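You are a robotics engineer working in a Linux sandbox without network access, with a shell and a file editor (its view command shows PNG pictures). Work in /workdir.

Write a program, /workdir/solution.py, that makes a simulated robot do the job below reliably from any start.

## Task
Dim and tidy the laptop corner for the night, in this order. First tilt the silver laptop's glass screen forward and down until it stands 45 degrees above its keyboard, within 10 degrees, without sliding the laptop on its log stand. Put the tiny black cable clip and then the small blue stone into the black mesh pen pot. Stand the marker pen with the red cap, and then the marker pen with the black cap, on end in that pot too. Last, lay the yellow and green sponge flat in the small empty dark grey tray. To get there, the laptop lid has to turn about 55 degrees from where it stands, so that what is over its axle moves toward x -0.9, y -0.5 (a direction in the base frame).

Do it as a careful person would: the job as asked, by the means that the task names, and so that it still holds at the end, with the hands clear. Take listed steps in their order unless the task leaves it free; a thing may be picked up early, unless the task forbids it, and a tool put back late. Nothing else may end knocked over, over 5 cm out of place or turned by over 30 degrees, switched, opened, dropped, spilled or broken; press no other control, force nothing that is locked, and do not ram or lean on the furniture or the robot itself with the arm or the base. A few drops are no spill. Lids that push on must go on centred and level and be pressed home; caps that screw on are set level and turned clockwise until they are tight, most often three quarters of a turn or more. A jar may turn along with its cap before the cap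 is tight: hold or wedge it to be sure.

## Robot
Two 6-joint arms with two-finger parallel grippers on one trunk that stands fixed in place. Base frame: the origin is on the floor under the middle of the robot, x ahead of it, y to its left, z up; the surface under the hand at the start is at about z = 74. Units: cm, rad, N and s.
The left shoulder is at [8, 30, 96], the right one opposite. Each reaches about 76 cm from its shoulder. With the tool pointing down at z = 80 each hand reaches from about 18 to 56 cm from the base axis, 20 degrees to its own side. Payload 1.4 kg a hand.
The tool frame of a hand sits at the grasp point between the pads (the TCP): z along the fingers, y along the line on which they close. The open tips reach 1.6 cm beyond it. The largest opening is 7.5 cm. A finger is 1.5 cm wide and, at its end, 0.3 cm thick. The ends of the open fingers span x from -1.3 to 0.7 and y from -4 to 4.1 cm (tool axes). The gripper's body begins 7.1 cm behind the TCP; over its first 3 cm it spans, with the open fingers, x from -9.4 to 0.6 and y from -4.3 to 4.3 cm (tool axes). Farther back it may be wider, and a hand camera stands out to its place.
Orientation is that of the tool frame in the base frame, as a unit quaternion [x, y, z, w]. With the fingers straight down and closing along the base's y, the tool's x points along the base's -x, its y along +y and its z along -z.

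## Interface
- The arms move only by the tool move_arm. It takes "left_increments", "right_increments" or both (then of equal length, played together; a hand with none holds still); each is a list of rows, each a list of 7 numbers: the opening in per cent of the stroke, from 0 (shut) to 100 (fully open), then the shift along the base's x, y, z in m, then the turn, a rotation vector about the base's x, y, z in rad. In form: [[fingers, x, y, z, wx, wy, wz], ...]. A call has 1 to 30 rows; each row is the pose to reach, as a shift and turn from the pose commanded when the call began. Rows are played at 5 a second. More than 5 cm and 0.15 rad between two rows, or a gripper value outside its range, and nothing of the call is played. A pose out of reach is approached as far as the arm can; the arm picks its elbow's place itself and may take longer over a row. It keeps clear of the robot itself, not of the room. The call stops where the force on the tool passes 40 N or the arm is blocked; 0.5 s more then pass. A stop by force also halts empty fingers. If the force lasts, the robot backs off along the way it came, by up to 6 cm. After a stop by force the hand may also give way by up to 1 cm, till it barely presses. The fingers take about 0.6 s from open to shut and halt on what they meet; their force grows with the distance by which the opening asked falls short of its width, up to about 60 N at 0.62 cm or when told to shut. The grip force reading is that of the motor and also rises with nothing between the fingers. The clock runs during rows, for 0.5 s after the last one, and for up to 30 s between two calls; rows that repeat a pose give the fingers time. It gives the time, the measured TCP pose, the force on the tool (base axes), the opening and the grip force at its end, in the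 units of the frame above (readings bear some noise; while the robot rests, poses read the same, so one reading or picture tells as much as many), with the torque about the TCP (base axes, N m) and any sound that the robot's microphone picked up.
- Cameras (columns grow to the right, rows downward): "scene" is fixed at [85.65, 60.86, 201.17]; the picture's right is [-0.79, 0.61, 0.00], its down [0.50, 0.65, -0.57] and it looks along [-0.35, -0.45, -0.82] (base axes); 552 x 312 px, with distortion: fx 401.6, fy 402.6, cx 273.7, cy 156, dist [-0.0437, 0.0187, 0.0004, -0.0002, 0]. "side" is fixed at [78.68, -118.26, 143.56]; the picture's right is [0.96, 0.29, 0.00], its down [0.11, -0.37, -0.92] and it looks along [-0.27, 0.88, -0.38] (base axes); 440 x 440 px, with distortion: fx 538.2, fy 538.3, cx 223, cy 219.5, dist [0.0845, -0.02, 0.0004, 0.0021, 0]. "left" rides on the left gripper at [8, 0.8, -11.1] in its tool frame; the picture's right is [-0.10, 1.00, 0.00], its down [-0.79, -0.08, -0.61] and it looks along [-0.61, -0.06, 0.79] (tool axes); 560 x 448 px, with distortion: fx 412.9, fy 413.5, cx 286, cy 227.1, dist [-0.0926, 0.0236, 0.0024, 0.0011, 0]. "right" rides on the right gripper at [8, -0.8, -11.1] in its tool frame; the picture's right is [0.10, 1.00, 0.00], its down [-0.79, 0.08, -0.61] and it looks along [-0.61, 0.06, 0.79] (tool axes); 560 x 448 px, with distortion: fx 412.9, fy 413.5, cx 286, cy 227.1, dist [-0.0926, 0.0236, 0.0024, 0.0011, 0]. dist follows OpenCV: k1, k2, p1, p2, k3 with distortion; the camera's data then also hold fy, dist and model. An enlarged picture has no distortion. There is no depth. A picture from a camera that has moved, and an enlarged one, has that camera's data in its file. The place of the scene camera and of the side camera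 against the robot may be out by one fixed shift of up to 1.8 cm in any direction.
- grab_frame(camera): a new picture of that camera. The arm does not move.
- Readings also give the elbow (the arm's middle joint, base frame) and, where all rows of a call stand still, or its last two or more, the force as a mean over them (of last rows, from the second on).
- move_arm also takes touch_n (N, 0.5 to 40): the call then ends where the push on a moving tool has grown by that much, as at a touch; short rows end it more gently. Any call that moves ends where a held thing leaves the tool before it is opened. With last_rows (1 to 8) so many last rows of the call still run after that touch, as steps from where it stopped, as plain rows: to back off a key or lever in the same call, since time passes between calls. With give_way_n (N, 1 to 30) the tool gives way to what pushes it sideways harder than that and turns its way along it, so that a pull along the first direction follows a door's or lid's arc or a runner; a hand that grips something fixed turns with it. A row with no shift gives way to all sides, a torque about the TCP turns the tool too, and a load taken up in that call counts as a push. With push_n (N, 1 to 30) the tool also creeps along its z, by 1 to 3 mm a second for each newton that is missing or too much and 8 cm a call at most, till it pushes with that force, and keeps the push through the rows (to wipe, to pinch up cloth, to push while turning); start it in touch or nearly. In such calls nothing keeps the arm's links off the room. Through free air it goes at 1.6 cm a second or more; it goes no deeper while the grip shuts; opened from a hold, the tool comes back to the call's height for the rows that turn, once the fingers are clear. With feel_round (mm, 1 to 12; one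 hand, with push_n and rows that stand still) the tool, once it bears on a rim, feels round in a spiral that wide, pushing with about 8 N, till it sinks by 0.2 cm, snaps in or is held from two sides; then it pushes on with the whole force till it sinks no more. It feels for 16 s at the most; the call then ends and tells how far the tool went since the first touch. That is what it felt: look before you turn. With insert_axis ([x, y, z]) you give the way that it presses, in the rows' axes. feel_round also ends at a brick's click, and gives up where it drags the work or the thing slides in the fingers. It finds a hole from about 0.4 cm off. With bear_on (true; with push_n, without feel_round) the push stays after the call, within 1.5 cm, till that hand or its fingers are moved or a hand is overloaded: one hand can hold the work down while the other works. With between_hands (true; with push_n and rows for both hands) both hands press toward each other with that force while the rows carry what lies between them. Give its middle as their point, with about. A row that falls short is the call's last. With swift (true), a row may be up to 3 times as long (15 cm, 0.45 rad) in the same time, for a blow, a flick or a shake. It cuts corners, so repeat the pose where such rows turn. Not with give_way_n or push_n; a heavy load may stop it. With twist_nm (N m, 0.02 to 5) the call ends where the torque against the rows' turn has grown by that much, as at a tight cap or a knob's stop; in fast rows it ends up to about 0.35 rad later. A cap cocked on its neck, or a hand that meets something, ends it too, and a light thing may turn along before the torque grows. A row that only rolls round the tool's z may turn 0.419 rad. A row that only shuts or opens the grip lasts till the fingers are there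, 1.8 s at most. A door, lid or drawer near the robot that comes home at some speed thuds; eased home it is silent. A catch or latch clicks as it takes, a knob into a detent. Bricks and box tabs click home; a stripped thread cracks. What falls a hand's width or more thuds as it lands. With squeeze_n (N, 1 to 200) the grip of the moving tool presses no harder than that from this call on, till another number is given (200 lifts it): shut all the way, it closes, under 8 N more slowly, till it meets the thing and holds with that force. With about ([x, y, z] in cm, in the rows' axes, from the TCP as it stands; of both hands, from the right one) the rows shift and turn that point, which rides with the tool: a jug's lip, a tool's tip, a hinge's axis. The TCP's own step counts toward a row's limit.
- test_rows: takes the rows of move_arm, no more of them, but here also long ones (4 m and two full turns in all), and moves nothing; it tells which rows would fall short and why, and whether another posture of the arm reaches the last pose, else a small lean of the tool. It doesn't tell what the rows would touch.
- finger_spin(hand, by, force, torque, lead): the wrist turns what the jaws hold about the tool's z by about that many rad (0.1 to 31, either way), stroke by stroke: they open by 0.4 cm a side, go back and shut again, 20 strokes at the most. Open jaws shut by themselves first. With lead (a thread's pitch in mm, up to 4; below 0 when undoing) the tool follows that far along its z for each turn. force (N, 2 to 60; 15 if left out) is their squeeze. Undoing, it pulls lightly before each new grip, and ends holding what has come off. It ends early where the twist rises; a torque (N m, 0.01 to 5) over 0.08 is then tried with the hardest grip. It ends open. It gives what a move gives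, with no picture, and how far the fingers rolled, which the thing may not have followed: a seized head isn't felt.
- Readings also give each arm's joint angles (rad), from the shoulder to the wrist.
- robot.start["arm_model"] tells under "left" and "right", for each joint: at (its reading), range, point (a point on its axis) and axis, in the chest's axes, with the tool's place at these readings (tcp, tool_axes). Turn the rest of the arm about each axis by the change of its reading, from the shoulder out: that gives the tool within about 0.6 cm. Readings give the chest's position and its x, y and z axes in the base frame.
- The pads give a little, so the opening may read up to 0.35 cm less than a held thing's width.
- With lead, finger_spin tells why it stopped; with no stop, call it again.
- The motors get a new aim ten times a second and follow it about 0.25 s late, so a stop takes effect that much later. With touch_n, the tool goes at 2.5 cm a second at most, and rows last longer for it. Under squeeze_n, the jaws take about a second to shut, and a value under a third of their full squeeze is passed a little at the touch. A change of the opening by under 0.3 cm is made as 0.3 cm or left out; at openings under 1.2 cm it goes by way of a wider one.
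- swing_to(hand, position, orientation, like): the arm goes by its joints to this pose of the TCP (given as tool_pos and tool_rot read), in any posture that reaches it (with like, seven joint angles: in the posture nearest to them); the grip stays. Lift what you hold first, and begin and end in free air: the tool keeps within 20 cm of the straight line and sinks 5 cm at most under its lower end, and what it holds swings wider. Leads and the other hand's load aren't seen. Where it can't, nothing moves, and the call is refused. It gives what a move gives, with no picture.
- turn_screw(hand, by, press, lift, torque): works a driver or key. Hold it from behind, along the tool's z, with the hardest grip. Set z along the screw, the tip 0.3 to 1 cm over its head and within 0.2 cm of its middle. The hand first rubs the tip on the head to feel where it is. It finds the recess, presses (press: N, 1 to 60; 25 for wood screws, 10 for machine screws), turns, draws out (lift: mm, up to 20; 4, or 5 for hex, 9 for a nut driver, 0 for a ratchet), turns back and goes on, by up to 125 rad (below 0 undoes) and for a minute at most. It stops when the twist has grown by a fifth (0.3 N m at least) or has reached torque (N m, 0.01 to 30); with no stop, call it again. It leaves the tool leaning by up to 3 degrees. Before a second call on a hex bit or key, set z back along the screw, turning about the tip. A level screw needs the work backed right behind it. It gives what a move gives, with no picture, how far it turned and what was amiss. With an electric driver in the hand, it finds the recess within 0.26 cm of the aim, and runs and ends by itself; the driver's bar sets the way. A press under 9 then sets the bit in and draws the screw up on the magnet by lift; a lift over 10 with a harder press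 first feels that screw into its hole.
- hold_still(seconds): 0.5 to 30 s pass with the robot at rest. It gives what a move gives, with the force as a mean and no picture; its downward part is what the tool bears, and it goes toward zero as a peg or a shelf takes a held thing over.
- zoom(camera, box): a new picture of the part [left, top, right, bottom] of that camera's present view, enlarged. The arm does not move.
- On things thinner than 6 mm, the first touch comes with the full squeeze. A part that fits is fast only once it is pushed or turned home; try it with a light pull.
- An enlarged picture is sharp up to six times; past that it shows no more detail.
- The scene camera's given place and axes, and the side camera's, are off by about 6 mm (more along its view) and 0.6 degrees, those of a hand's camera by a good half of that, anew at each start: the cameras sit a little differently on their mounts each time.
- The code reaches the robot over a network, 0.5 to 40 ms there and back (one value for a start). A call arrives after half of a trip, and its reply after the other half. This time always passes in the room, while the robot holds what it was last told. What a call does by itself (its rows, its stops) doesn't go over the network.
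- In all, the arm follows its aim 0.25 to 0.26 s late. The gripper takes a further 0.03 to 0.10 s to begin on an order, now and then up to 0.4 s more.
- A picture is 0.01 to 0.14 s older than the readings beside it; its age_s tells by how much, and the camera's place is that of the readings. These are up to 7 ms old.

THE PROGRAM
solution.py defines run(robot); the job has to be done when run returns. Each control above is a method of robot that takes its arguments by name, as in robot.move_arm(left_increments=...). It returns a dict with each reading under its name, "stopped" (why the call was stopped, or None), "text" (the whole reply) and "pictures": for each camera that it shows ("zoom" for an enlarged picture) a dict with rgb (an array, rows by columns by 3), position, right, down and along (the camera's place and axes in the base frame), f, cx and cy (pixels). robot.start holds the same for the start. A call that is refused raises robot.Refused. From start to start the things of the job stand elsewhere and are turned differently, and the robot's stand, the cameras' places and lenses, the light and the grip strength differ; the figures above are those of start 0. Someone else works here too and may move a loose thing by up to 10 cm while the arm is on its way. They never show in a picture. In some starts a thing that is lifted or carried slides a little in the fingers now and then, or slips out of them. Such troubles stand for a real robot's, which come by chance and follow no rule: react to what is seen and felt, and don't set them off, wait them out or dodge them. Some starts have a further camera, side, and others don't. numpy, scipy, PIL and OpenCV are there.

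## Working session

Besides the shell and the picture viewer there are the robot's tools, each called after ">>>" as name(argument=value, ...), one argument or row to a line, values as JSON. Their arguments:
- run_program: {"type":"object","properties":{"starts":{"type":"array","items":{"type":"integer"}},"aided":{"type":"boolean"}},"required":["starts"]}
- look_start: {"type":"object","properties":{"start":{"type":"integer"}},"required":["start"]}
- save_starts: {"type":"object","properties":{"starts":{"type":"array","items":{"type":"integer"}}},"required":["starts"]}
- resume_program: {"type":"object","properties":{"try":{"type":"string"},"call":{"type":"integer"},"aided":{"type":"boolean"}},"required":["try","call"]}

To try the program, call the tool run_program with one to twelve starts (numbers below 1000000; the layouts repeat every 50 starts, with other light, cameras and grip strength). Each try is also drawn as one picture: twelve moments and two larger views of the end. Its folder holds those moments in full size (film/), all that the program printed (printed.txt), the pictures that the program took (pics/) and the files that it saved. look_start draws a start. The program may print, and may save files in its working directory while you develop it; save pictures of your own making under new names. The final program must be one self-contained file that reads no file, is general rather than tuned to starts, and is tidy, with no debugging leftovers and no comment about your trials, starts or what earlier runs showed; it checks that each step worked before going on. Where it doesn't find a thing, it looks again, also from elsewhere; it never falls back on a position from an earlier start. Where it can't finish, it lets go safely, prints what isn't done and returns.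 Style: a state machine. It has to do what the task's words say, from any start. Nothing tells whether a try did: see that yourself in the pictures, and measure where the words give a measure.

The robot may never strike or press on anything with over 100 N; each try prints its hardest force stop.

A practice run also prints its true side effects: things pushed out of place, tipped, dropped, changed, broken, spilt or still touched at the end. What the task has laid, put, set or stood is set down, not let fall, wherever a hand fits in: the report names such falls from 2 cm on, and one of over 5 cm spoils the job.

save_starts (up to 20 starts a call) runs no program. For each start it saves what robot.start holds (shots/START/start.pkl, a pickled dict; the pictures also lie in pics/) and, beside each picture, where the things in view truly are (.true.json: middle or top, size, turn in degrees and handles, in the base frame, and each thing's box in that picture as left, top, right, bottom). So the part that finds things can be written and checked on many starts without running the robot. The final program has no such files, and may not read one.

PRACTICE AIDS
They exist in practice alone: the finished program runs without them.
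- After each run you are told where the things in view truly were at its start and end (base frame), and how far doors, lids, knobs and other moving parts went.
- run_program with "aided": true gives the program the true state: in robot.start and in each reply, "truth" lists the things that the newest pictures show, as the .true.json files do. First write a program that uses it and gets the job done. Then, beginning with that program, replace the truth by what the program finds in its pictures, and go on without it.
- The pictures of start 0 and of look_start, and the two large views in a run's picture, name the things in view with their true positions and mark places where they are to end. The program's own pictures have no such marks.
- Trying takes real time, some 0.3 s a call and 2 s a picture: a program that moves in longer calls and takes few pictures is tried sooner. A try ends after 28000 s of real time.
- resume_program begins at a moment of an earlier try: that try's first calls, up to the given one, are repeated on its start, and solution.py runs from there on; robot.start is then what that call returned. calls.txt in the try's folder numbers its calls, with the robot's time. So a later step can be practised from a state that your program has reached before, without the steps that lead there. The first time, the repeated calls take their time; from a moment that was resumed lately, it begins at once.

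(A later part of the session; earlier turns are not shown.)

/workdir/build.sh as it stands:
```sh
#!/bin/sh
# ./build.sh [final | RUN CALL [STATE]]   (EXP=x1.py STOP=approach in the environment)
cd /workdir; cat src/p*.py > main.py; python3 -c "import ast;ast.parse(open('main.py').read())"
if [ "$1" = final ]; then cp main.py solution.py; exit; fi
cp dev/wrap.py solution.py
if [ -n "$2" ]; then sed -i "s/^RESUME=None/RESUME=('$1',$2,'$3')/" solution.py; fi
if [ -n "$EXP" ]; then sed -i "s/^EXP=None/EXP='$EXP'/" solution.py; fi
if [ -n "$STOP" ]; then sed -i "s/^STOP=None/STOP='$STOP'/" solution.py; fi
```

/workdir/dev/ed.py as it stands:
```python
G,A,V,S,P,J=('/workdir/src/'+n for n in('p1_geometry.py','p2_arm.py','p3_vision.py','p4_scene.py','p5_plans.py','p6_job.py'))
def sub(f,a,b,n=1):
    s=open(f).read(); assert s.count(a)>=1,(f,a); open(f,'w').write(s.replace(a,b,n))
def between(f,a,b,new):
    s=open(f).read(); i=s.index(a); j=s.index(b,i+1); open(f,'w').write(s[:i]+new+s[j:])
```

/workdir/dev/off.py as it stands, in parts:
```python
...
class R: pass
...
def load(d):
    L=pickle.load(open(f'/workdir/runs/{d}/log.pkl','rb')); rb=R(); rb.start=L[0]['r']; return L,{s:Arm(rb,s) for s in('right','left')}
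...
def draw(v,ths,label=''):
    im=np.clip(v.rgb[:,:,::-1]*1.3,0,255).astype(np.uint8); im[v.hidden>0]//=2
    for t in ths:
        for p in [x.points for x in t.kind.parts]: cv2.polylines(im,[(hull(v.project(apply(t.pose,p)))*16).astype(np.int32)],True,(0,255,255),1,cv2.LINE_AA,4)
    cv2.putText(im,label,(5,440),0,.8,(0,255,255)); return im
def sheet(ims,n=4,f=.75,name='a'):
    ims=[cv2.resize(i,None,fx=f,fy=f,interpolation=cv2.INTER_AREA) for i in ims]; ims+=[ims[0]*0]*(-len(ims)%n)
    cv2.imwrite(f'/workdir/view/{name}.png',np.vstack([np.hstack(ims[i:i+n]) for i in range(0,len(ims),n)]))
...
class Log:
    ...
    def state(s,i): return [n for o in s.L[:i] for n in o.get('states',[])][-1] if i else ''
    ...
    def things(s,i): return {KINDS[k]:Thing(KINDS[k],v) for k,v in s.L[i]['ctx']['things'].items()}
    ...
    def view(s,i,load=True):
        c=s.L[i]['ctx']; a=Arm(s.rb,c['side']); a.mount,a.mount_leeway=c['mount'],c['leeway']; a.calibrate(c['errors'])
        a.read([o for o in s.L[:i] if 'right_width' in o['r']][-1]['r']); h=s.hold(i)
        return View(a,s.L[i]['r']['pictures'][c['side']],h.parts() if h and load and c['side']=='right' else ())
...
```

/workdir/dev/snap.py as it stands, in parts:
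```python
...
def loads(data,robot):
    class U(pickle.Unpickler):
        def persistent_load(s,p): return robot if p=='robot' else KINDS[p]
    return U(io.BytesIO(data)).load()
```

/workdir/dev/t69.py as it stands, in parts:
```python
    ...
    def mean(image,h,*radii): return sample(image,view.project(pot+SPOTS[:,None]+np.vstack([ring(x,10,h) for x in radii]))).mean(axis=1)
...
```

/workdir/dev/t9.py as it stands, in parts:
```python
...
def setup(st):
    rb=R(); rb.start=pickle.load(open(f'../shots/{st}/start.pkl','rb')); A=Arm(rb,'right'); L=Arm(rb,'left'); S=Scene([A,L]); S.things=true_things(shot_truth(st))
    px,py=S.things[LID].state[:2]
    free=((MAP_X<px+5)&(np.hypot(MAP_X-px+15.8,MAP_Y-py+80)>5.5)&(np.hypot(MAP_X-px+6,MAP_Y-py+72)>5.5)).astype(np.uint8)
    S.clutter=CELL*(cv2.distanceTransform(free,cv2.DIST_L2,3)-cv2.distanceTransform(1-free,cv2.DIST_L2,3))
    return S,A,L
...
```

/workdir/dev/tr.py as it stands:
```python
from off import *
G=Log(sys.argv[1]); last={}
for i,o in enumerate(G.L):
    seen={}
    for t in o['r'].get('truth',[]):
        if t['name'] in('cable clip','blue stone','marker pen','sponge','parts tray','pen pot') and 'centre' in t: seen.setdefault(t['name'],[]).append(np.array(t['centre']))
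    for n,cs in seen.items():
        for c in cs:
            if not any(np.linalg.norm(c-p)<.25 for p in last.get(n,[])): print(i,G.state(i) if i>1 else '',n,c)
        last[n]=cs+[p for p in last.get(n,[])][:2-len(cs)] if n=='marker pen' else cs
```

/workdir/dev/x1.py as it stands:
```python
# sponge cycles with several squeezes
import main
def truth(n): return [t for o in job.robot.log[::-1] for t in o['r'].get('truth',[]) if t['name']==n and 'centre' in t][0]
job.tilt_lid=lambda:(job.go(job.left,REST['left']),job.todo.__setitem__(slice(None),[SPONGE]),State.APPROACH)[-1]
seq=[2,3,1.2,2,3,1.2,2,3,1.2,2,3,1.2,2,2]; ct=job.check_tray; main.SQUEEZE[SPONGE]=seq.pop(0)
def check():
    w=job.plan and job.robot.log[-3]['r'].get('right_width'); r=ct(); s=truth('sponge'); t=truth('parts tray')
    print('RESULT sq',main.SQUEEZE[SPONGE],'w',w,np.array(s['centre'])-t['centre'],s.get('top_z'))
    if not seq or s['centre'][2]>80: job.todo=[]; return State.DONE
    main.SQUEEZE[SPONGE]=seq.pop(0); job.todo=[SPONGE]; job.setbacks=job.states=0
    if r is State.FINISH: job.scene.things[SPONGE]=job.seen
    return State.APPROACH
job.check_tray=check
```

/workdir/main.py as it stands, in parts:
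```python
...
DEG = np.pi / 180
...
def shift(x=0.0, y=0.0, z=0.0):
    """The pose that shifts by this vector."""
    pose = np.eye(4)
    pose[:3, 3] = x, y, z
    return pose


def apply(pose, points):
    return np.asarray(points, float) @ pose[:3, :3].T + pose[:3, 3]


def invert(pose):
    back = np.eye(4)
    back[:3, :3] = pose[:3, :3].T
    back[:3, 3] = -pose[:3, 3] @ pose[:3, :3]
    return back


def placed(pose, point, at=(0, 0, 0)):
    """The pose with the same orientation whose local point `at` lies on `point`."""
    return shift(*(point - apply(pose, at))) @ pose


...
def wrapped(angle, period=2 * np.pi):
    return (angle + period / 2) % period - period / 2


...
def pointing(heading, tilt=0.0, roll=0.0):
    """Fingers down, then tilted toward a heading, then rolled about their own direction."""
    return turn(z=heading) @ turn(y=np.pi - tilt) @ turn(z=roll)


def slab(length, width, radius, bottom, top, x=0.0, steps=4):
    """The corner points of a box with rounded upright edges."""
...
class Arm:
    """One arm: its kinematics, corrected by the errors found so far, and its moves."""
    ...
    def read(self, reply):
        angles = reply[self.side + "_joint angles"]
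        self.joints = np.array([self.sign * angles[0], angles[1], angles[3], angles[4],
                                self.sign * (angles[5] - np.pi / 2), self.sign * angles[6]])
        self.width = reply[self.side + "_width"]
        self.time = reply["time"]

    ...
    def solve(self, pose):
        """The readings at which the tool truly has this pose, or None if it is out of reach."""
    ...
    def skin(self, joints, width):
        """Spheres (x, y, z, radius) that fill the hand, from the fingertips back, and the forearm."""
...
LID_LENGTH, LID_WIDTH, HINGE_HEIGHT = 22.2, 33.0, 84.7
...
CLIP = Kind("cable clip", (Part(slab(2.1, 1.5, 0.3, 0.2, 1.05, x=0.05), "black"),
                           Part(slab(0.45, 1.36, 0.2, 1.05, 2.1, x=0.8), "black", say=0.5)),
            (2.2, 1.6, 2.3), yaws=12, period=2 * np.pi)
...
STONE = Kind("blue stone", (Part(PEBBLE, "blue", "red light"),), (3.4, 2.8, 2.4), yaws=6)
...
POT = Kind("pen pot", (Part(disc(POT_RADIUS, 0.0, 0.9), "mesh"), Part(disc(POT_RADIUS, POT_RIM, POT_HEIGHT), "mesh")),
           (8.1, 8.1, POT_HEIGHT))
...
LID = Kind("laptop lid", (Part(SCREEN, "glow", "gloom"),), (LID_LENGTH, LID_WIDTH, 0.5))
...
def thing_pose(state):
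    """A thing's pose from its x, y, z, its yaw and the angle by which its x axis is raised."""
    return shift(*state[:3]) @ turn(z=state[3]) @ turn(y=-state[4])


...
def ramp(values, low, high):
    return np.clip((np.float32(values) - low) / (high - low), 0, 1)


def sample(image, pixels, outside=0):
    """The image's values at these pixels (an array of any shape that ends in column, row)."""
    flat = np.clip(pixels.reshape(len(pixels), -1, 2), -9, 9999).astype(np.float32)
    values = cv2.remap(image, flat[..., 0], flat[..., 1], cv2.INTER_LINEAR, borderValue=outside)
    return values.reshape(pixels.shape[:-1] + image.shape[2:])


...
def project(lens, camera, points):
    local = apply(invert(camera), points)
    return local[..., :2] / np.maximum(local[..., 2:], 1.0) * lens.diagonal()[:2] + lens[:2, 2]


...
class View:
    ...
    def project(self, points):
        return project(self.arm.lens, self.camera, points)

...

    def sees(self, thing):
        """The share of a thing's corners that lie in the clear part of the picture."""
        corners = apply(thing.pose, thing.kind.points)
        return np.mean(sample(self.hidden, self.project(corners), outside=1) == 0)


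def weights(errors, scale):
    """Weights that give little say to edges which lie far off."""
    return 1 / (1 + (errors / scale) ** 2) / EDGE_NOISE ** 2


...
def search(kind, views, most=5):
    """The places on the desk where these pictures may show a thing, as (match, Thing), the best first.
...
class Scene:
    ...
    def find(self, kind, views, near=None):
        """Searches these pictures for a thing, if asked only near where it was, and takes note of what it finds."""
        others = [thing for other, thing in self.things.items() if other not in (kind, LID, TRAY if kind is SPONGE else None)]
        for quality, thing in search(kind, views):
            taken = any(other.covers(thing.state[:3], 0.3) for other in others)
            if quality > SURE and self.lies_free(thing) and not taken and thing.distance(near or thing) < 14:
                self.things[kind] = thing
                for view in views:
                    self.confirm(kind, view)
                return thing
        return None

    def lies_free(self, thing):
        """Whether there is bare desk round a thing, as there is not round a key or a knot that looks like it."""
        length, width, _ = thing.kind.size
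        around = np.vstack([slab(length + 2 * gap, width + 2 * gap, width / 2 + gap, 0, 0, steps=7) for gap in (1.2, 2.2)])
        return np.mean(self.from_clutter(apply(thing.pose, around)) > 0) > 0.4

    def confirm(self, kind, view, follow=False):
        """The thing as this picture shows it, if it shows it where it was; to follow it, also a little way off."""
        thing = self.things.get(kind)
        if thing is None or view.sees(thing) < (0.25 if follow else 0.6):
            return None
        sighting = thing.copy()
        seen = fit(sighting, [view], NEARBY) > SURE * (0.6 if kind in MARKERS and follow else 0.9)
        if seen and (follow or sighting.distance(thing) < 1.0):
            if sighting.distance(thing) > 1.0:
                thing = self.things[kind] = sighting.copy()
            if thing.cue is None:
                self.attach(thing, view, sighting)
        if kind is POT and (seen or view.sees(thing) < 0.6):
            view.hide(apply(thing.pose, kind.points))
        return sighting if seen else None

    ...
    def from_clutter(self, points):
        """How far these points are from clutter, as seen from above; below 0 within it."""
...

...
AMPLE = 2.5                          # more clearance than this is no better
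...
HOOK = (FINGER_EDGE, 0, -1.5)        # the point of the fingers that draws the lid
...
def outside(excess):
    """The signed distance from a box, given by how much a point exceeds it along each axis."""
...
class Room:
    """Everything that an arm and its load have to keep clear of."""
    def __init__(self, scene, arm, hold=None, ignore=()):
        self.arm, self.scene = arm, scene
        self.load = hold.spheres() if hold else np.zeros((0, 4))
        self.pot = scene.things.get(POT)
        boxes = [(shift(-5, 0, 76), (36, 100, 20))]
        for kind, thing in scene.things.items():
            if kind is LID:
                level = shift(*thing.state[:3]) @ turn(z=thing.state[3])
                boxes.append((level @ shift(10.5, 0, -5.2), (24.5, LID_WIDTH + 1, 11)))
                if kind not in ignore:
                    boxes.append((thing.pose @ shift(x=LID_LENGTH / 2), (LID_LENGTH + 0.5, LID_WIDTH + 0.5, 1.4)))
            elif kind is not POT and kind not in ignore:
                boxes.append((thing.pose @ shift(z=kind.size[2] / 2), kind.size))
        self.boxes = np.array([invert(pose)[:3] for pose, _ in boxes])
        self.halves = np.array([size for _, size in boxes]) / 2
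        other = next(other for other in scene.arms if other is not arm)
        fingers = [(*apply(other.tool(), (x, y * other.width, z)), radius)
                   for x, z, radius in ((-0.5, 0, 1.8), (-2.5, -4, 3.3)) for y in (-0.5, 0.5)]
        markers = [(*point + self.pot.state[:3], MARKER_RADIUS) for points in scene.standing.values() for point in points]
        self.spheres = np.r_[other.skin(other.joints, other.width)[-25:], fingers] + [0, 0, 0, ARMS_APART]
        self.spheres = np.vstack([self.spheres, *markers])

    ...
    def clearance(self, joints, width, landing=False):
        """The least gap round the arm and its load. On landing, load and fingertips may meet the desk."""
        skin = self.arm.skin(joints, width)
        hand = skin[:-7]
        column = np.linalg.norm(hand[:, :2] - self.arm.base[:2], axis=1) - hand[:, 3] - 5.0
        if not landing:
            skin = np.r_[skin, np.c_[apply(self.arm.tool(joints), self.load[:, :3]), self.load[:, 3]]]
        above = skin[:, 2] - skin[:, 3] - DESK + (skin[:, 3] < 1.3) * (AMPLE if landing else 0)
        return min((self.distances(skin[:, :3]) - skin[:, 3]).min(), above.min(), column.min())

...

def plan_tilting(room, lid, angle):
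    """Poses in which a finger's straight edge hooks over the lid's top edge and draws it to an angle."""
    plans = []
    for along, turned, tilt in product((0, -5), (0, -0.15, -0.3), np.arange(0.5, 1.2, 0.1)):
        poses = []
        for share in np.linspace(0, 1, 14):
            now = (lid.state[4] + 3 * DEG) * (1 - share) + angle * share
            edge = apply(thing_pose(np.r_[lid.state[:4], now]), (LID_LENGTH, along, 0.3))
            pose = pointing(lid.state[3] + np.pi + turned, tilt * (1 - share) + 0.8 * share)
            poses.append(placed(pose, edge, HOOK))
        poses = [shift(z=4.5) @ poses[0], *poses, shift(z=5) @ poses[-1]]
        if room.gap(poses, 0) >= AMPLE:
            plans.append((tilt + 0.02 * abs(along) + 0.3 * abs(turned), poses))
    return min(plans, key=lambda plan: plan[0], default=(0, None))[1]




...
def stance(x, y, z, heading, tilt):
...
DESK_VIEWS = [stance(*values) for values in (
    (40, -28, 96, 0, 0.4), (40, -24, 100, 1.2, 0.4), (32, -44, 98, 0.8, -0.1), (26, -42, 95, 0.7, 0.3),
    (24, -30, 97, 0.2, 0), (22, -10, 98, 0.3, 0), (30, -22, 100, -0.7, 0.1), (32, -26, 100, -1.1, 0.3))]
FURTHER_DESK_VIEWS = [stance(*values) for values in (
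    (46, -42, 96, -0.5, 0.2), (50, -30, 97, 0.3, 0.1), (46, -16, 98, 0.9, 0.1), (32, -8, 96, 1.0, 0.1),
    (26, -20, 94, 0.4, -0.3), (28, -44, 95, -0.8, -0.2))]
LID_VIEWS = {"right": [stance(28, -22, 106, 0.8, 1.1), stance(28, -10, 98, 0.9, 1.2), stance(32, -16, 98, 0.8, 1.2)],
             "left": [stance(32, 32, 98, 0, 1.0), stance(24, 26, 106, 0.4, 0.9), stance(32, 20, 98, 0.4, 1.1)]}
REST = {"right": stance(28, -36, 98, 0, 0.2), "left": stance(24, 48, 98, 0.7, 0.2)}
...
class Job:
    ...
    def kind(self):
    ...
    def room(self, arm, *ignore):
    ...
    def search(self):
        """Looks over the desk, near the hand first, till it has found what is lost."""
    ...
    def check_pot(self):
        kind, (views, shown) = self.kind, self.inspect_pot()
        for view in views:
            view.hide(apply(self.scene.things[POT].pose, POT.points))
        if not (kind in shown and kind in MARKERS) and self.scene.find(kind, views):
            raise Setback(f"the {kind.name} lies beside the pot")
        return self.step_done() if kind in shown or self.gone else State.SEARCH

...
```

```bash
cd /workdir/dev; cat > t85.py <<'E'
from off import *
import re
O=pickle.load(open('/workdir/runs/039_start0/body.pkl','rb')); G=Log('039_start0'); A=Arm(G.rb,'right')
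ok=[];bad=[];first=[]
for Js,t in O:
    m=re.search(r'\(row (\d+): the arm would meet the robot.s body',t)
    n=int(m.group(1))-1 if m else len(Js)
    ok+=[A.skin(j,5.6) for j in Js[:n]]
    if m: (bad if n else first).append(A.skin(Js[n],5.6))
ok,bad,first=np.array(ok),np.array(bad),np.array(first); print(len(ok),len(bad),len(first))
def gap(S,front,top,half,bottom=66): return (outside(np.abs(S[...,:3]-[front-18,0,(top+bottom)/2])-[18,half,(top-bottom)/2])-S[...,3]).min(axis=1)
col=lambda S:(np.linalg.norm(S[:,:-7,:2]-A.base[:2],axis=2)-S[:,:-7,3]).min(axis=1)
print('col ok',np.sort(col(ok))[:8],'first',np.sort(col(first)))
res=[]
for f,t,h,b in product(np.arange(12,17.1,.5),np.arange(85,92.1,.5),(36,38,40,42),(66,80,82,84)):
    k=gap(bad,f,t,h,b); res.append((np.percentile(k,85)-np.percentile(k,15),f,t,h,b,k.max().round(2),k.min().round(2),np.median(k)))
for r in sorted(res)[:8]: print(np.array(r))
_,f,t,h,b,*_=sorted(res)[0]
k=gap(bad,f,t,h,b); print(np.sort(k)); print(np.sort(gap(ok,f,t,h,b))[:40:3]); print('first',np.sort(gap(first,f,t,h,b)))
for i in np.argsort(-k)[:8]:
    S=bad[i]; d=outside(np.abs(S[:,:3]-[f-18,0,(t+b)/2])-[18,h,(t-b)/2])-S[:,3]; print(k[i].round(2),d.argmin(),len(S),S[d.argmin()],col(S[None]))
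E
python3 t85.py
```

```text
5922 80 3
col ok [0.46 2.45 2.45 2.45 3.13 3.13 3.13 3.13] first [-0.79 -0.49  0.79]
[ 1.38 17.   85.   42.   66.    9.57 -0.59  0.37]
[ 1.38 17.   85.   42.   80.    9.57 -0.59  0.39]
[ 1.38 17.   85.   42.   82.    9.57 -0.59  0.39]
[ 1.38 17.   85.   42.   84.    9.57 -0.59  0.39]
[ 1.48 16.5  85.   42.   66.    9.59 -0.35  0.62]
[ 1.48 16.5  85.   42.   80.    9.59 -0.35  0.62]
[ 1.48 16.5  85.   42.   82.    9.59 -0.35  0.62]
[ 1.48 16.5  85.   42.   84.    9.59 -0.35  0.62]
[-0.59 -0.52 -0.45 -0.22 -0.21 -0.2  -0.15 -0.14 -0.14 -0.08 -0.03 -0.03 -0.02 -0.01 -0.01 -0.   -0.    0.02  0.04  0.05  0.06  0.08  0.09  0.11  0.12  0.12  0.13  0.17
  0.24  0.24  0.26  0.27  0.28  0.28  0.28  0.29  0.29  0.32  0.36  0.37  0.38  0.4   0.42  0.47  0.48  0.5   0.5   0.5   0.51  0.52  0.53  0.54  0.54  0.57  0.62  0.64
  0.65  0.66  0.69  0.7   0.7   0.73  0.74  0.77  0.78  0.84  0.89  1.27  1.86  5.28  5.47  5.61  6.7   6.98  7.24  8.67  8.71  9.32  9.47  9.57]
[-0.46 -0.46 -0.3  -0.16  0.1   0.14  0.17  0.25  0.28  0.28  0.28  0.32  0.34  0.34]
first [10.37 10.41 10.85]
9.57 3 95 [ 17.13 -22.02  94.76   0.18] [0.46]
9.47 0 95 [ 15.   -22.56  94.65   0.18] [6.85]
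9.32 2 95 [ 21.86 -37.41  93.16   0.18] [2.45]
8.71 8 95 [ 25.02 -37.16  89.08   0.29] [6.23]
8.67 1 95 [ 17.35 -29.95  93.85   0.18] [7.17]
7.24 2 95 [ 15.3  -32.26  92.42   0.18] [6.59]
6.98 8 95 [ 23.02 -37.17  89.07   0.29] [6.17]
6.7 3 95 [ 20.78 -23.93  90.76   0.18] [3.85]
```

```bash
cd /workdir/dev; cat >> t85.py <<'E'
print()
B=np.r_[bad[k>1.2],first]; 
for S in B: d=np.linalg.norm(S[:-7,:2]-A.base[:2],axis=1)-S[:-7,3]; print(S[d.argmin()]-[6,-30,0,0],d.min().round(1),d.argmin(),end=' | ')
def cyl(S,r,top): return (outside(np.dstack([np.linalg.norm(S[:,:-7,:2]-A.base[:2],axis=2)-r,S[:,:-7,2]-top]))-S[:,:-7,3]).min(axis=1)
print()
for r,top in product((5,6,7,8),(96,99,102,105,108)):
    kb=cyl(B,r,top); print(r,top,np.sort(kb)[-4:],(cyl(ok,r,top)<np.sort(kb)[-1]).sum())
E
python3 t85.py | tail -22
```

```text
[ 8.28  0.96 97.35  2.1 ] 6.2 87 | [16.42 -3.85 91.24  2.1 ] 14.8 87 | [  5.19  -0.61 103.23   2.1 ] 3.1 87 | [  5.56  -2.13 101.97   2.1 ] 3.9 87 | [  5.65  -1.02 101.85   2.1 ] 3.6 87 | [ 6.8   4.92 99.23  1.23] 7.2 63 | [  4.55  -0.03 102.44   2.1 ] 2.4 87 | [14.64 -0.49 93.08  2.1 ] 12.5 87 | [  6.54  -4.28 100.27   1.23] 6.6 64 | [ 8.2   1.97 97.88  1.23] 7.2 68 | [ 8.07 -0.18 99.78  1.23] 6.8 60 | [ 7.61  3.22 96.36  2.1 ] 6.2 87 | [  1.97  -1.64 104.83   2.1 ] 0.5 87 | [ -1.44  -0.72 103.46   2.1 ] -0.5 87 | [  1.59  -2.42 103.52   2.1 ] 0.8 87 | [  0.47  -1.22 105.14   2.1 ] -0.8 87 | 
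5 96 [6.73 7.04 7.55 9.77] 1647
5 99 [3.73 4.04 7.55 9.77] 1802
5 102 [2.17 2.21 7.55 9.77] 1895
5 105 [2.17 2.21 7.55 9.77] 1936
5 108 [2.17 2.21 7.55 9.77] 1949
6 96 [6.48 6.55 7.04 8.77] 1633
6 99 [3.73 4.04 6.55 8.77] 1793
6 102 [1.17 1.21 6.55 8.77] 1892
6 105 [1.17 1.21 6.55 8.77] 1932
6 108 [1.17 1.21 6.55 8.77] 1949
7 96 [5.55 5.55 6.52 7.77] 1609
7 99 [3.73 4.04 5.55 7.77] 1783
7 102 [0.73 1.04 5.55 7.77] 1886
7 105 [0.17 0.21 5.55 7.77] 1931
7 108 [0.17 0.21 5.55 7.77] 1948
8 96 [5.13 5.42 5.58 6.77] 1591
8 99 [3.54 4.04 4.55 6.77] 1769
8 102 [0.73 1.04 4.55 6.77] 1877
8 105 [-0.83 -0.79  4.55  6.77] 1928
8 108 [-0.83 -0.79  4.55  6.77] 1948
```

```bash
cd /workdir/dev; python3 - <<'E'
from off import *
import re
O=pickle.load(open('/workdir/runs/039_start0/body.pkl','rb')); G=Log('039_start0'); A=Arm(G.rb,'right')
for Js,t in O:
    m=re.search(r'\(row (\d+): the arm would meet the robot.s body',t)
    if m:
        j=Js[int(m.group(1))-1]; S=A.skin(j,5.6)
        if 14<S[87,0]-6<17 and 90<S[87,2]<94: print(m.group(1),j,S[87],t[:150])
print(np.sort([Js[:,2].max() for Js,t in O if 'every' in t])[-12:])
E
cat t47.py; cat t9.py | head -30
```

```text
19 [-0.01 -0.28  2.69  0.7  -0.21 -1.41] [ 20.57 -41.77  93.51   2.1 ] right hand would fall short: row 19, 20, 21, 22, 23, 24, 25, 26, 27, 28 (row 19: the arm would meet the robot's body; short by 0.7 cm and 0.0 rad; no 
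18 [-0.75 -0.18  2.6   0.51  0.42  1.09] [ 22.42 -33.85  91.24   2.1 ] right hand would fall short: row 18, 19, 20, 21, 22, 23, 24, 25, 26, 27, 28 (row 18: the arm would meet the robot's body; short by 0.4 cm and 0.0 rad;
15 [-0.59 -0.34  2.61  0.6   0.44  1.  ] [ 20.64 -30.49  93.08   2.1 ] right hand would fall short: row 15, 16, 17, 18, 19, 20, 21, 22, 23, 24, 25, 26, 27, 28 (row 15: the arm would meet the robot's body; short by 0.5 cm 
20 [ 0.02 -0.22  2.69  0.7   0.14  1.75] [ 22.96 -17.68  93.37   2.1 ] right hand would fall short: row 20, 21, 22, 23, 24, 25, 26, 27, 28 (row 20: the arm would meet the robot's body; short by 0.4 cm and 0.0 rad; no clea
25 [-0.14  0.12  2.68  0.37  0.13 -1.35] [ 20.66 -45.07  91.67   2.1 ] right hand would fall short: row 25, 26, 27, 28 (row 25: the arm would meet the robot's body; short by 0.6 cm and 0.0 rad; no clear posture reaches th
[2.93 2.94 2.94 2.94 2.94 2.94 2.94 2.94 2.95 2.95 2.95 2.95]
from t9 import *
def one(st):
    S,A,L=setup(st); out=f'{st:2d} '
    if len(S.things)<8: return out+'missing truth'
    for lim in (0,.62):
        main.STRETCHED=lim
        ps=plan_tilting(Room(S,L,None,(LID,)),S.things[LID],46*DEG)
        out+='lid none ' if ps is None else f'lid t{np.arccos(-ps[1][2,2]):.2f} e{min(L.solve(p)[2] for p in ps):.2f} '
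    S.things[LID].state[4]=45*DEG; L.joints=L.solve(REST['left'])
    for K in (CLIP,STONE,*MARKERS,SPONGE):
        g,direct=plan_grasp(S,A,S.things[K]); S.things.pop(K); out+='| '
        if g is None: out+='NOGRASP'; continue
        out+=f'e{min(A.solve(g.pose)[2],A.solve(shift(z=HOVER)@g.pose)[2]):.2f} '+'RE '*(not direct)
        if K is SPONGE:
            p=plan_placing(S,A,g.hold); out+='NOLAY' if p is None else f'lay {desc(p)} l{np.arcsin(p.pose[2,1]):.2f} e{min(A.solve(p.pose)[2],A.solve(shift(z=HOVER)@p.pose)[2]):.2f}'
            out+=f' views {len(viewpoints(Room(S,A),S.things[POT],STROKE))} {len(viewpoints(Room(S,A,None,(TRAY,)),S.things[TRAY],STROKE))} {len(viewpoints(Room(S,A,g.hold),S.things[TRAY],6,g.hold.parts()))}'
        if K is RED_MARKER: out+=f'v{len(viewpoints(Room(S,A,g.hold),S.things[POT],1.9,g.hold.parts()))} '
    return out
if __name__=='__main__':
    with Pool(2) as p:
        for o in p.imap(one,[int(a) for a in sys.argv[1:]] or range(40)): print(o,flush=True)
from off import *
from multiprocessing import Pool
def setup(st):
    rb=R(); rb.start=pickle.load(open(f'../shots/{st}/start.pkl','rb')); A=Arm(rb,'right'); L=Arm(rb,'left'); S=Scene([A,L]); S.things=true_things(shot_truth(st))
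    px,py=S.things[LID].state[:2]
    free=((MAP_X<px+5)&(np.hypot(MAP_X-px+15.8,MAP_Y-py+80)>5.5)&(np.hypot(MAP_X-px+6,MAP_Y-py+72)>5.5)).astype(np.uint8)
    S.clutter=CELL*(cv2.distanceTransform(free,cv2.DIST_L2,3)-cv2.distanceTransform(1-free,cv2.DIST_L2,3))
    return S,A,L
def desc(p): return 'none' if p is None else f'{p.score:.1f}/t{np.arccos(-p.pose[2,2]):.2f}'
def one(st):
    S,A,L=setup(st); out=f'{st:2d} '; rng=np.random.default_rng(st)
    if len(S.things)<8: return out+'missing truth'
    S.things[LID].state[4]=45*DEG; L.joints=L.solve(REST['left'])
    S.things.pop(CLIP); S.things.pop(STONE); a=rng.uniform(-2,2); S.lying={STONE:1.6*toward(a)[:2],CLIP:2.0*toward(a+rng.uniform(1.8,4.5))[:2]}
    for K in MARKERS:
        t0=time.time(); g,direct=plan_grasp(S,A,S.things[K]); S.things.pop(K); out+=' | '
        if g is None: out+='NOGRASP'; continue
        g.hold.width={CLIP:1.6,STONE:2.7}.get(K,1.9)
        if not direct:
            out+='RE '; rests=[resting(K,p.pose@g.hold.pose) for p in plan_setting_down(Room(S,A,g.hold),g.hold)]
            g=next((x[0] for x in (plan_grasp(S,A,r) for r in rests) if x[1]),None)
            if g is None: out+='NOPLACE'; continue
        p=plan_placing(S,A,g.hold); out+=(desc(g)+' '+desc(p) if K in (*MARKERS,SPONGE) or p is None else 'ok')
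        if K is STONE: a=rng.uniform(0,6.3); S.lying={STONE:1.7*toward(a)[:2],CLIP:2.2*toward(a+rng.uniform(1.8,4.5))[:2]}
        if K in MARKERS and p:
            f,l=p.way_up[-1]; l=l*[1.3,1.3,1]; l=l/np.linalg.norm(l)
            out+=f' r{floor_room(S,p.way_in[-1][0][None])[0]:.1f} L{np.degrees(np.arccos(l[2])):.0f}'; S.standing[K]=np.linspace(f,f+13.4*l,18); out+=f' best{floor_room(S,ring(2.8,24)).max():.1f}'*(K is RED_MARKER)
        if time.time()-t0>2: out+=f' {time.time()-t0:.0f}s'
    return out
if __name__=='__main__':
```

```bash
cd /workdir; (cd dev; timeout 280 python3 t47.py > /tmp/before.txt); cat > /tmp/e.py <<'E'
from ed import *
sub(P,"boxes = [(shift(-5, 0, 76), (36, 100, 20))]","boxes = [(shift(0, 0, 75.5), (35, 86, 20))]           # the robot halts an arm this near to its own stand")
sub(P,"column = np.linalg.norm(hand[:, :2] - self.arm.base[:2], axis=1) - hand[:, 3] - 5.0",
"column = np.linalg.norm(hand[:, :2] - self.arm.base[:2], axis=1) - hand[:, 3] - 5 - 2 * ramp(hand[:, 2], 108, 102)")
E
PYTHONPATH=dev python3 /tmp/e.py; ./build.sh; cd dev; timeout 280 python3 t47.py > /tmp/after.txt; diff /tmp/before.txt /tmp/after.txt | cut -c1-200; grep -c . /tmp/after.txt; python3 - <<'E'
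from t9 import *
S,A,L=setup(0); L.joints=L.solve(REST['left'])
print([round(Room(S,A).gap([p],7.5),1) for p in DESK_VIEWS+FURTHER_DESK_VIEWS+LID_VIEWS['right']+[REST['right']]])
print([round(Room(S,L).gap([p],7.5),1) for p in LID_VIEWS['left']+[REST['left']]])
E
```

```text
2c2
<  1 lid t0.90 e0.48 lid t1.00 e0.77 | e2.12 | e2.46 | e2.13 v7 | e1.69 | e1.80 lay 0.6/t0.10 l0.10 e1.08 views 7 7 6
---
>  1 lid t0.90 e0.48 lid t1.00 e0.77 | e2.12 | e2.31 | e2.13 v7 | e1.69 | e1.80 lay 0.6/t0.10 l0.10 e1.08 views 7 7 6
4c4
<  3 lid t0.90 e0.48 lid t1.00 e0.77 | e2.24 | e2.30 | e1.56 v6 | e2.12 RE | e1.80 lay 1.0/t0.00 l0.00 e0.83 views 7 7 6
---
>  3 lid t0.90 e0.48 lid t1.00 e0.77 | e2.24 | e2.18 | e1.56 v6 | e2.12 RE | e1.80 lay 1.0/t0.00 l0.00 e0.83 views 7 7 6
6c6
<  5 lid t1.00 e0.57 lid t1.00 e0.75 | e2.46 | e1.63 | e1.70 v4 | e1.70 | e1.85 lay 1.5/t0.14 l0.00 e0.90 views 4 8 4
---
>  5 lid t1.00 e0.57 lid t1.00 e0.75 | e2.55 | e1.63 | e1.70 v4 | e1.70 | e1.85 lay 1.5/t0.14 l0.00 e0.90 views 4 8 4
8,9c8,9
<  7 lid t1.00 e0.57 lid t1.00 e0.75 | e2.20 | e1.90 | e2.73 v7 | e1.78 | e1.72 lay 1.5/t0.00 l0.00 e1.22 views 7 11 6
<  8 lid t1.00 e0.64 lid t1.00 e0.77 | e2.17 | e1.86 | e1.71 v4 | e1.39 | e1.72 lay 1.5/t0.14 l0.00 e0.98 views 4 10 5
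---
>  7 lid t1.00 e0.57 lid t1.00 e0.75 | e2.20 | e1.90 | e1.76 v7 | e1.78 | e1.72 lay 1.5/t0.00 l0.00 e1.22 views 7 11 6
>  8 lid t1.00 e0.64 lid t1.00 e0.77 | e2.17 | e1.66 | e1.71 v4 | e1.39 | e1.72 lay 1.5/t0.14 l0.00 e0.98 views 4 10 5
11c11
< 10 lid t0.70 e0.48 lid t0.80 e0.73 | e2.40 | e2.11 | e2.10 v6 | e2.16 RE | e2.21 lay 1.5/t0.00 l0.00 e1.46 views 7 11 7
---
> 10 lid t0.70 e0.48 lid t0.80 e0.73 | e2.40 | e2.11 | e2.10 v6 | e2.16 RE | e2.21 lay 1.5/t0.00 l0.00 e1.46 views 7 10 7
33c33
< 32 lid t1.00 e0.57 lid t1.00 e0.75 | e2.28 | e1.60 | e2.24 RE v4 | e1.15 | e1.94 lay 1.5/t0.00 l0.00 e1.32 views 6 10 8
---
> 32 lid t1.00 e0.57 lid t1.00 e0.75 | e2.28 | e1.60 | e2.24 RE v4 | e1.15 | e1.94 lay 1.5/t0.00 l0.00 e1.32 views 6 9 8
38,40d37
< 37 lid t0.70 e0.48 lid t0.80 e0.73 | e2.04 | e1.70 | e1.68 v6 | e1.94 | e1.94 lay 1.4/t0.00 l0.00 e1.34 views 7 9 7
< 38 lid t1.10 e0.55 lid t1.10 e0.83 | e1.87 | e1.75 | e1.75 v4 | e1.22 | e1.65 lay 0.3/t0.20 l0.20 e0.69 views 4 6 4
< 39 lid t1.00 e0.47 lid t1.10 e0.78 | e1.71 | e1.95 | e1.43 v4 | e1.26 | e1.65 lay 0.9/t0.10 l0.10 e0.97 views 4 7 6
37
[2.5, 2.5, 2.5, 2.5, 2.5, 2.5, 2.5, 2.5, 2.5, -99.0, -99.0, 2.5, 2.5, 2.5, 2.5, 2.5, 2.5, 2.5]
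[np.float64(1.9), 2.5, 2.5, 2.5]
```

```bash
cd /workdir/dev; head -c 700 ../runs/036_start12/trace.txt; echo; cat > t86.py <<'E'
from off import *
import zlib,snap
def job(run,call,k=0):
    first,data=pickle.load(open(f'/workdir/runs/{run}/snaps.pkl','rb'))[int(call)][k]
    return first,snap.loads(zlib.decompress(data),R())
if __name__=='__main__':
    Sn=pickle.load(open(f'/workdir/runs/036_start12/snaps.pkl','rb'))
    for c,l in Sn.items():
        for k,(n,_) in enumerate(l):
            if n=='tilt_lid':
                _,D=job('036_start12',c,k); S=D['scene']; L=D['left']; lid=S.things[LID]; room=Room(S,L,None,(LID,)); print(c,lid.state,L.errors[:6],L.base_shift)
                for along,turned in product((0,-5),(0,-.15,-.3)):
                    o=[]
                    for tilt in np.arange(.8,1.45,.1):
                        now=lid.state[4]+3*DEG; edge=apply(thing_pose(np.r_[lid.state[:4],now]),(LID_LENGTH,along,.3)); p=placed(pointing(lid.state[3]+np.pi+turned,tilt),edge,HOOK)
                        j=L.solve(shift(z=4.5)@p); o.append((round(room.gap([shift(z=4.5)@p,p],0),1), None if j is None else j[2:4].round(2).tolist()))
                    print(along,turned,[(float(a),b) for a,b in o])
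    S,A=D['scene'],D['right']
    print([A.solve(stance(*v)) for v in((50,-30,96,.3,.35),(46,-16,97,.9,.35))])
E
python3 t86.py
```

```text
[0 t0] survey [17 t28] find_lid [27 t71] tilt_lid Setback in TILT_LID: the lid is out of reach
[27 t71] recover [27 t71] find_lid [35 t97] tilt_lid [44 t97] check_lid The screen stands at 43 degrees.
Done: tilt the laptop's screen to 45 degrees.
[46 t147] approach [50 t157] grasp [55 t169] aim [57 t173] put_in [65 t190] check_pot lying [-1. -1.] [ 1.75 -0.25] [0.34 1.33] Done: put the cable clip into the pot.
[69 t196] approach [73 t204] grasp [78 t216] aim [80 t219] put_in [88 t236] check_pot lying [1.5 0. ] [-2.  0.] [2.83 2.47] Done: put the blue stone into the pot.
[92 t243] approach [96 t256] grasp [101 t267] aim lying [1. 0.] [-2.  0.] [2.92 1.94] [105 t275] offer align 0.88 [ 1.12 -2.
27 [61.36 26.47 84.6   3.67  1.76] [ 0.27  0.01 -0.53 -2.28 -0.35 -0.55] [-2.7  -0.52  0.21]
0 0 [(-99.0, None), (-99.0, None), (-99.0, None), (-99.0, None), (-99.0, None), (2.5, [0.74, 0.49]), (2.5, [0.98, 0.21])]
0 -0.15 [(-99.0, None), (-99.0, None), (-99.0, None), (-99.0, None), (0.3, [0.57, 0.68]), (2.5, [0.9, 0.38]), (2.5, [1.1, 0.14])]
0 -0.3 [(-99.0, None), (-99.0, None), (-99.0, None), (-99.0, None), (2.3, [0.71, 0.58]), (2.5, [0.98, 0.32]), (2.5, [1.17, 0.1])]
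-5 0 [(-99.0, None), (-99.0, None), (-99.0, None), (-99.0, None), (2.5, [0.82, 0.59]), (2.5, [1.05, 0.34]), (2.5, [1.23, 0.1])]
-5 -0.15 [(-99.0, None), (-99.0, None), (-99.0, None), (0.3, [0.61, 0.79]), (2.5, [0.94, 0.51]), (2.5, [1.14, 0.27]), (2.5, [1.3, 0.05])]
-5 -0.3 [(-99.0, None), (-99.0, None), (-99.0, None), (2.4, [0.71, 0.72]), (2.5, [1.0, 0.46]), (2.5, [1.19, 0.24]), (2.5, [1.35, 0.03])]
35 [61.41 26.38 84.57  3.67  1.76] [ 0.4   0.21 -0.53 -2.27 -0.32 -0.56] [-2.64 -0.59  0.32]
0 0 [(-99.0, None), (-99.0, None), (-99.0, None), (-99.0, None), (-99.0, None), (2.5, [0.76, 0.48]), (2.5, [0.99, 0.2])]
0 -0.15 [(-99.0, None), (-99.0, None), (-99.0, None), (-99.0, None), (0.3, [0.59, 0.67]), (2.5, [0.91, 0.37]), (2.5, [1.1, 0.13])]
0 -0.3 [(-99.0, None), (-99.0, None), (-99.0, None), (-99.0, None), (2.5, [0.73, 0.58]), (2.5, [0.99, 0.31]), (2.5, [1.17, 0.09])]
-5 0 [(-99.0, None), (-99.0, None), (-99.0, None), (-99.0, None), (2.5, [0.83, 0.59]), (2.5, [1.06, 0.33]), (2.5, [1.24, 0.1])]
-5 -0.15 [(-99.0, None), (-99.0, None), (-99.0, None), (0.3, [0.63, 0.78]), (2.5, [0.95, 0.5]), (2.5, [1.15, 0.27]), (2.5, [1.31, 0.05])]
-5 -0.3 [(-99.0, None), (-99.0, None), (-99.0, None), (2.5, [0.73, 0.71]), (2.5, [1.01, 0.45]), (2.5, [1.2, 0.23]), (2.5, [1.36, 0.02])]
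[array([-0.02,  0.48,  1.31,  1.  , -0.09, -0.24]), array([ 0.31,  0.42,  1.34,  1.05, -0.18, -0.49])]
```

```bash
cd /workdir; cat > /tmp/e.py <<'E'
from ed import *
sub(P,"product((0, -5), (0, -0.15, -0.3), np.arange(0.5, 1.2, 0.1))","product((0, -5, -8), (0, -0.15, -0.3, -0.45), np.linspace(0.6, 1.3, 8))")
sub(P,"plans.append((tilt + 0.02 * abs(along) + 0.3 * abs(turned), poses))","plans.append((tilt + 2 * max(tilt - 1.1, 0) + 0.004 * along ** 2 + turned ** 2, poses))")
sub(J,"(50, -30, 97, 0.3, 0.1), (46, -16, 98, 0.9, 0.1)","(50, -30, 96, 0.3, 0.35), (46, -16, 97, 0.9, 0.35)")
E
PYTHONPATH=dev python3 /tmp/e.py; ./build.sh; cd dev; python3 - <<'E'
from t86 import *
import glob,os
for d in sorted(glob.glob('/workdir/runs/03[2-6]_*')):
    run=os.path.basename(d); Sn=pickle.load(open(d+'/snaps.pkl','rb'))
    for c,l in Sn.items():
        for k,(n,_) in enumerate(l):
            if n=='tilt_lid':
                _,D=job(run,c,k); S=D['scene']; L=D['left']; lid=S.things[LID]; t0=time.time(); ps=plan_tilting(Room(S,L,None,(LID,)),lid,46*DEG); p=ps[1]
                print(run,lid.state[:2],'tilt',round(np.arccos(-p[2,2]),2),'along',apply(invert(lid.pose),apply(p,HOOK))[1].round(0),'turned',wrapped(np.arctan2(p[1,2],p[0,2])-lid.state[3]-np.pi).round(2),round(time.time()-t0,1))
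E
cat ../runs/036_start4/trace.txt | cut -c1-330 | head -16
```

```text
032_start11 [56.34 30.93] tilt 1.0 along 0.0 turned 0.0 4.2
032_start14 [61.53 26.3 ] tilt 1.1 along -5.0 turned 0.0 3.2
032_start17 [61.19 31.23] tilt 1.1 along -5.0 turned -0.15 2.6
032_start21 [51.77 26.48] tilt 0.7 along -5.0 turned -0.15 4.7
032_start28 [61.34 31.49] tilt 1.1 along -5.0 turned -0.15 2.2
032_start6 [56.64 21.27] tilt 0.9 along -5.0 turned -0.15 3.5
034_start24 [56.41 26.47] tilt 1.0 along 0.0 turned 0.0 4.1
034_start25 [51.8  26.32] tilt 0.8 along 0.0 turned -0.3 5.0
034_start26 [61.48 26.39] tilt 1.1 along -5.0 turned 0.0 2.4
034_start29 [61.61 26.48] tilt 1.0 along -5.0 turned 0.0 3.0
034_start31 [56.74 30.85] tilt 1.0 along -0.0 turned -0.15 3.1
034_start34 [56.28 26.59] tilt 1.0 along -0.0 turned -0.3 3.2
035_start31 [56.82 30.71] tilt 1.0 along 0.0 turned -0.15 3.2
035_start34 [56.23 26.7 ] tilt 1.0 along 0.0 turned -0.3 3.0
035_start35 [56.15 21.96] tilt 0.9 along 0.0 turned -0.3 4.0
035_start36 [56.99 21.6 ] tilt 1.0 along -0.0 turned -0.15 3.5
035_start37 [51.83 26.36] tilt 0.7 along -5.0 turned -0.15 4.2
035_start39 [61.23 21.72] tilt 1.0 along -5.0 turned -0.3 2.4
036_start0 [56.3  21.87] tilt 0.9 along -5.0 turned 0.0 3.3
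036_start1 [56.31 21.77] tilt 1.0 along 0.0 turned -0.3 3.2
036_start12 [61.36 26.47] tilt 1.1 along -8.0 turned -0.15 1.9
036_start12 [61.41 26.38] tilt 1.1 along -5.0 turned -0.3 1.9
036_start36 [57.   21.65] tilt 1.0 along 0.0 turned -0.15 3.5
036_start4 [56.72 26.54] tilt 0.9 along 0.0 turned -0.3 3.7
036_start53 [56.51 21.41] tilt 1.0 along 0.0 turned -0.3 3.5
[0 t0] survey [17 t28] find_lid [26 t72] tilt_lid [32 t72] check_lid The screen stands at 47 degrees.
Done: tilt the laptop's screen to 45 degrees.
[34 t117] approach [39 t130] grasp [44 t142] aim [46 t149] put_in [54 t166] check_pot lying [-1.  1.] [-0.25 -1.75] [-0.78  1.36] Setback in CHECK_POT: the cable clip lies beside the pot
[58 t175] recover [58 t175] approach Setback in APPROACH: there is no way to take the cable clip
[58 t175] recover [58 t175] search [82 t240] check_pot lying [-0.75  1.25] [ 0.   -1.25] [-0.9   1.39] Done: put the cable clip into the pot.
[86 t252] approach [90 t263] grasp [95 t274] aim [97 t280] put_in [105 t298] check_pot lying [1.5 0. ] [-1.75  0.25] [2.26 1.56] Done: put the blue stone into the pot.
[109 t307] approach Setback in APPROACH: the marker with the red cap is not where it was
[113 t319] recover [113 t319] search [117 t330] approach [121 t342] grasp [126 t354] aim lying [1.5 0. ] [-1.75  0.25] [2.68 1.38] [130 t360] offer align 0.88 [ 0.64 -1.87 -1.2 ]
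pot 0.81 [-0.1   0.42  0.  ] held 0.87 [ 0.14  0.15 -0.08 -0.01  0.05]
[133 t370] offer pot 0.82 [ 0.1  -0.05  0.  ] held 0.9 [ 0.01  0.02  0.2   0.   -0.03]
[135 t382] stand short -0.05 spot [0.  2.8 0.4] lean [1.3  0.72 9.4 ] score 5.1
ends [-0.05  0.93  0.24  1.83  1.97 13.51]
[148 t406] check_pot lying [ 1.75 -1.25] [-1.75 -0.25] [2.06 1.39] standing red 0.76 [ 0.38  1.03  0.79  2.87  2.08 13.14]
Done: stand the marker with the red cap in the pot.
[153 t427] approach [157 t441] grasp [162 t452] aim lying [ 1.75 -1.25] [-2.   -0.25] [2.26 1.55] standing red 0.84 [ 0.08  1.22  0.79  2.71  1.88 13.14]
[166 t462] offer align 0.83 [-0.28 -0.75  0.  ]
```

```bash
cd /workdir; cat > /tmp/e.py <<'E'
from ed import *
s=open(P).read(); i=s.index("def plan_tilting")
open(P,'w').write(s[:i]+'''def plan_tilting(room, lid, angle):
    """Poses in which a finger's straight edge hooks over the lid's top edge and draws it to an angle. The
    steeper the fingers, the better they hook; the nearer the lid's middle, the less they turn the laptop."""
    options = product((0, -5, -8), (0, -0.15, -0.3, -0.45), np.linspace(0.6, 1.3, 8))
    for along, turned, tilt in sorted(options, key=lambda o: 0.004 * o[0] ** 2 + o[1] ** 2 + max(o[2], 3 * o[2] - 2.2)):
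        poses = []
        for share in np.linspace(0, 1, 14):
            now = (lid.state[4] + 3 * DEG) * (1 - share) + angle * share
            edge = apply(thing_pose(np.r_[lid.state[:4], now]), (LID_LENGTH, along, 0.3))
            pose = pointing(lid.state[3] + np.pi + turned, tilt * (1 - share) + 0.8 * share)
            poses.append(placed(pose, edge, HOOK))
        poses = [shift(z=4.5) @ poses[0], *poses, shift(z=5) @ poses[-1]]
        if room.gap(poses, 0) >= AMPLE:
            return poses
    return None
''')
E
PYTHONPATH=dev python3 /tmp/e.py; ./build.sh; cd dev; python3 - <<'E'
from t86 import *
_,D=job('036_start4',58,0); t=D['scene'].things[CLIP]; print(t.state, D['scene'].things[POT].state)
G=Log('036_start4'); V=[G.view(i) for i in (56,58)]
print([(round(q,2),x.state) for q,x in search(CLIP,V)], D['scene'].lies_free(t))
sheet([draw(v,[t]) for v in V],2,1)
E
```

```text
[ 54.14 -41.68  74.01   5.22   0.  ] [55.92 -8.74 74.   -0.02 -0.  ]
[(np.float64(0.76), array([ 54.14, -41.68,  74.01,   5.22,   0.  ])), (np.float64(0.35), array([ 48.12, -12.54,  74.  ,   1.28,  -0.  ])), (np.float64(0.17), array([51.12,  9.32, 74.  ,  0.34, -0.  ])), (np.float64(0.15), array([ 54.16, -28.79,  74.  ,   2.96,   0.  ])), (np.float64(0.1), array([54.38, 11.84, 74.01,  5.44,  0.  ]))] True
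```

View /workdir/view/a.png

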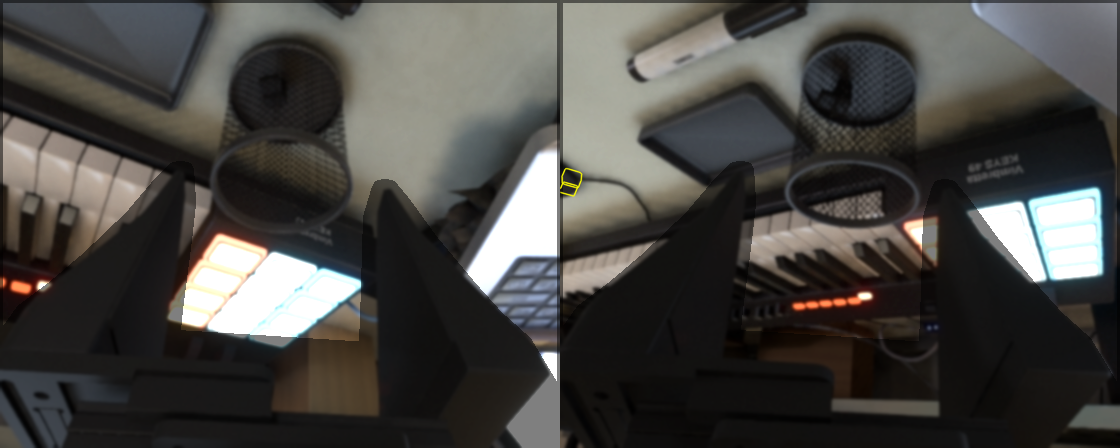

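```bash
cd /workdir; cat > /tmp/e.py <<'E'
from ed import *
between(S,'''    def lies_free(self, thing):''','''    def confirm(''','''    def lies_free(self, thing, views):
        """Whether there is bare desk round a thing, as there is not round a key or a knot that looks like it.
        One picture has to show all round a small thing, or it may be the corner of a larger one."""
        length, width, _ = thing.kind.size
        close, wide = (apply(thing.pose, slab(length + 2 * gap, width + 2 * gap, width / 2 + gap, 0, 0, steps=7))
                       for gap in (1.2, 2.2))
        whole = thing.kind not in (CLIP, STONE) or max(view.shows(close) for view in views) > 0.9
        return whole and np.mean(self.from_clutter(np.r_[close, wide]) > 0) > 0.4

''')
sub(S,"self.lies_free(thing) and","self.lies_free(thing, views) and")
between(V,'''    def sees(self, thing):''','''def weights(''','''    def shows(self, points):
        """The share of these points that lie in the clear part of the picture."""
        return np.mean(sample(self.hidden, self.project(points), outside=1) == 0)

    def sees(self, thing):
        return self.shows(apply(thing.pose, thing.kind.points))


''')
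sub(J,"and self.scene.find(kind, views):","and self.scene.find(kind, views, self.scene.things[POT]):")
E
PYTHONPATH=dev python3 /tmp/e.py; ./build.sh; cd dev; python3 tr.py 036_start4 | tail -22 | cut -c1-200; grep -B1 -A3 "not to be found" ../runs/032_start28/trace.txt | cut -c1-300
```

```text
181 stand marker pen [53.9 -9.3 82.4]
182 stand cable clip [53.6 -8.1 75.1]
182 stand marker pen [54.1 -9.5 81.2]
183 stand cable clip [53.8 -7.5 75.1]
183 stand marker pen [ 54.4 -10.3  81.4]
183 stand parts tray [ 58.2 -22.3  74.8]
184 stand marker pen [ 54.7 -10.   81.7]
185 stand marker pen [ 54.7 -10.   81.2]
186 stand marker pen [54.7 -9.7 81.2]
205 grasp sponge [ 31.8 -10.1  81.7]
206 aim sponge [ 43.7 -19.6  90.7]
208 aim sponge [ 40.3 -27.1  87.6]
209 aim sponge [ 41.  -28.   87.1]
211 aim sponge [44.4 -4.1 91.2]
213 lay sponge [ 57.3 -22.1  82.6]
214 lay sponge [ 57.  -22.1  80.8]
215 lay sponge [ 57.2 -22.1  79.5]
216 lay sponge [ 57.3 -22.   78.2]
217 lay sponge [ 57.2 -22.   76.5]
218 lay sponge [ 56.9 -22.1  76.7]
218 lay parts tray [ 57.7 -22.3  74.8]
219 lay sponge [ 57.2 -22.1  76. ]
Done: stand the marker with the black cap in the pot.
[161 t418] approach [161 t418] search Setback in SEARCH: not to be found: sponge
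[189 t482] recover [189 t482] search [217 t546] approach [221 t560] grasp [226 t572] aim [228 t577] lay laid 0.99 [-0.03  0.15  0.49  1.56  0.01] [238 t599] check_tray laid 0.96 [-0.04  0.09  0.35  1.56  0.04] sponge [4.81 3.56] [0.21 0.04 0.14 0.   0.  ]
Done: lay the sponge in the tray.
[242 t608] finish 
```

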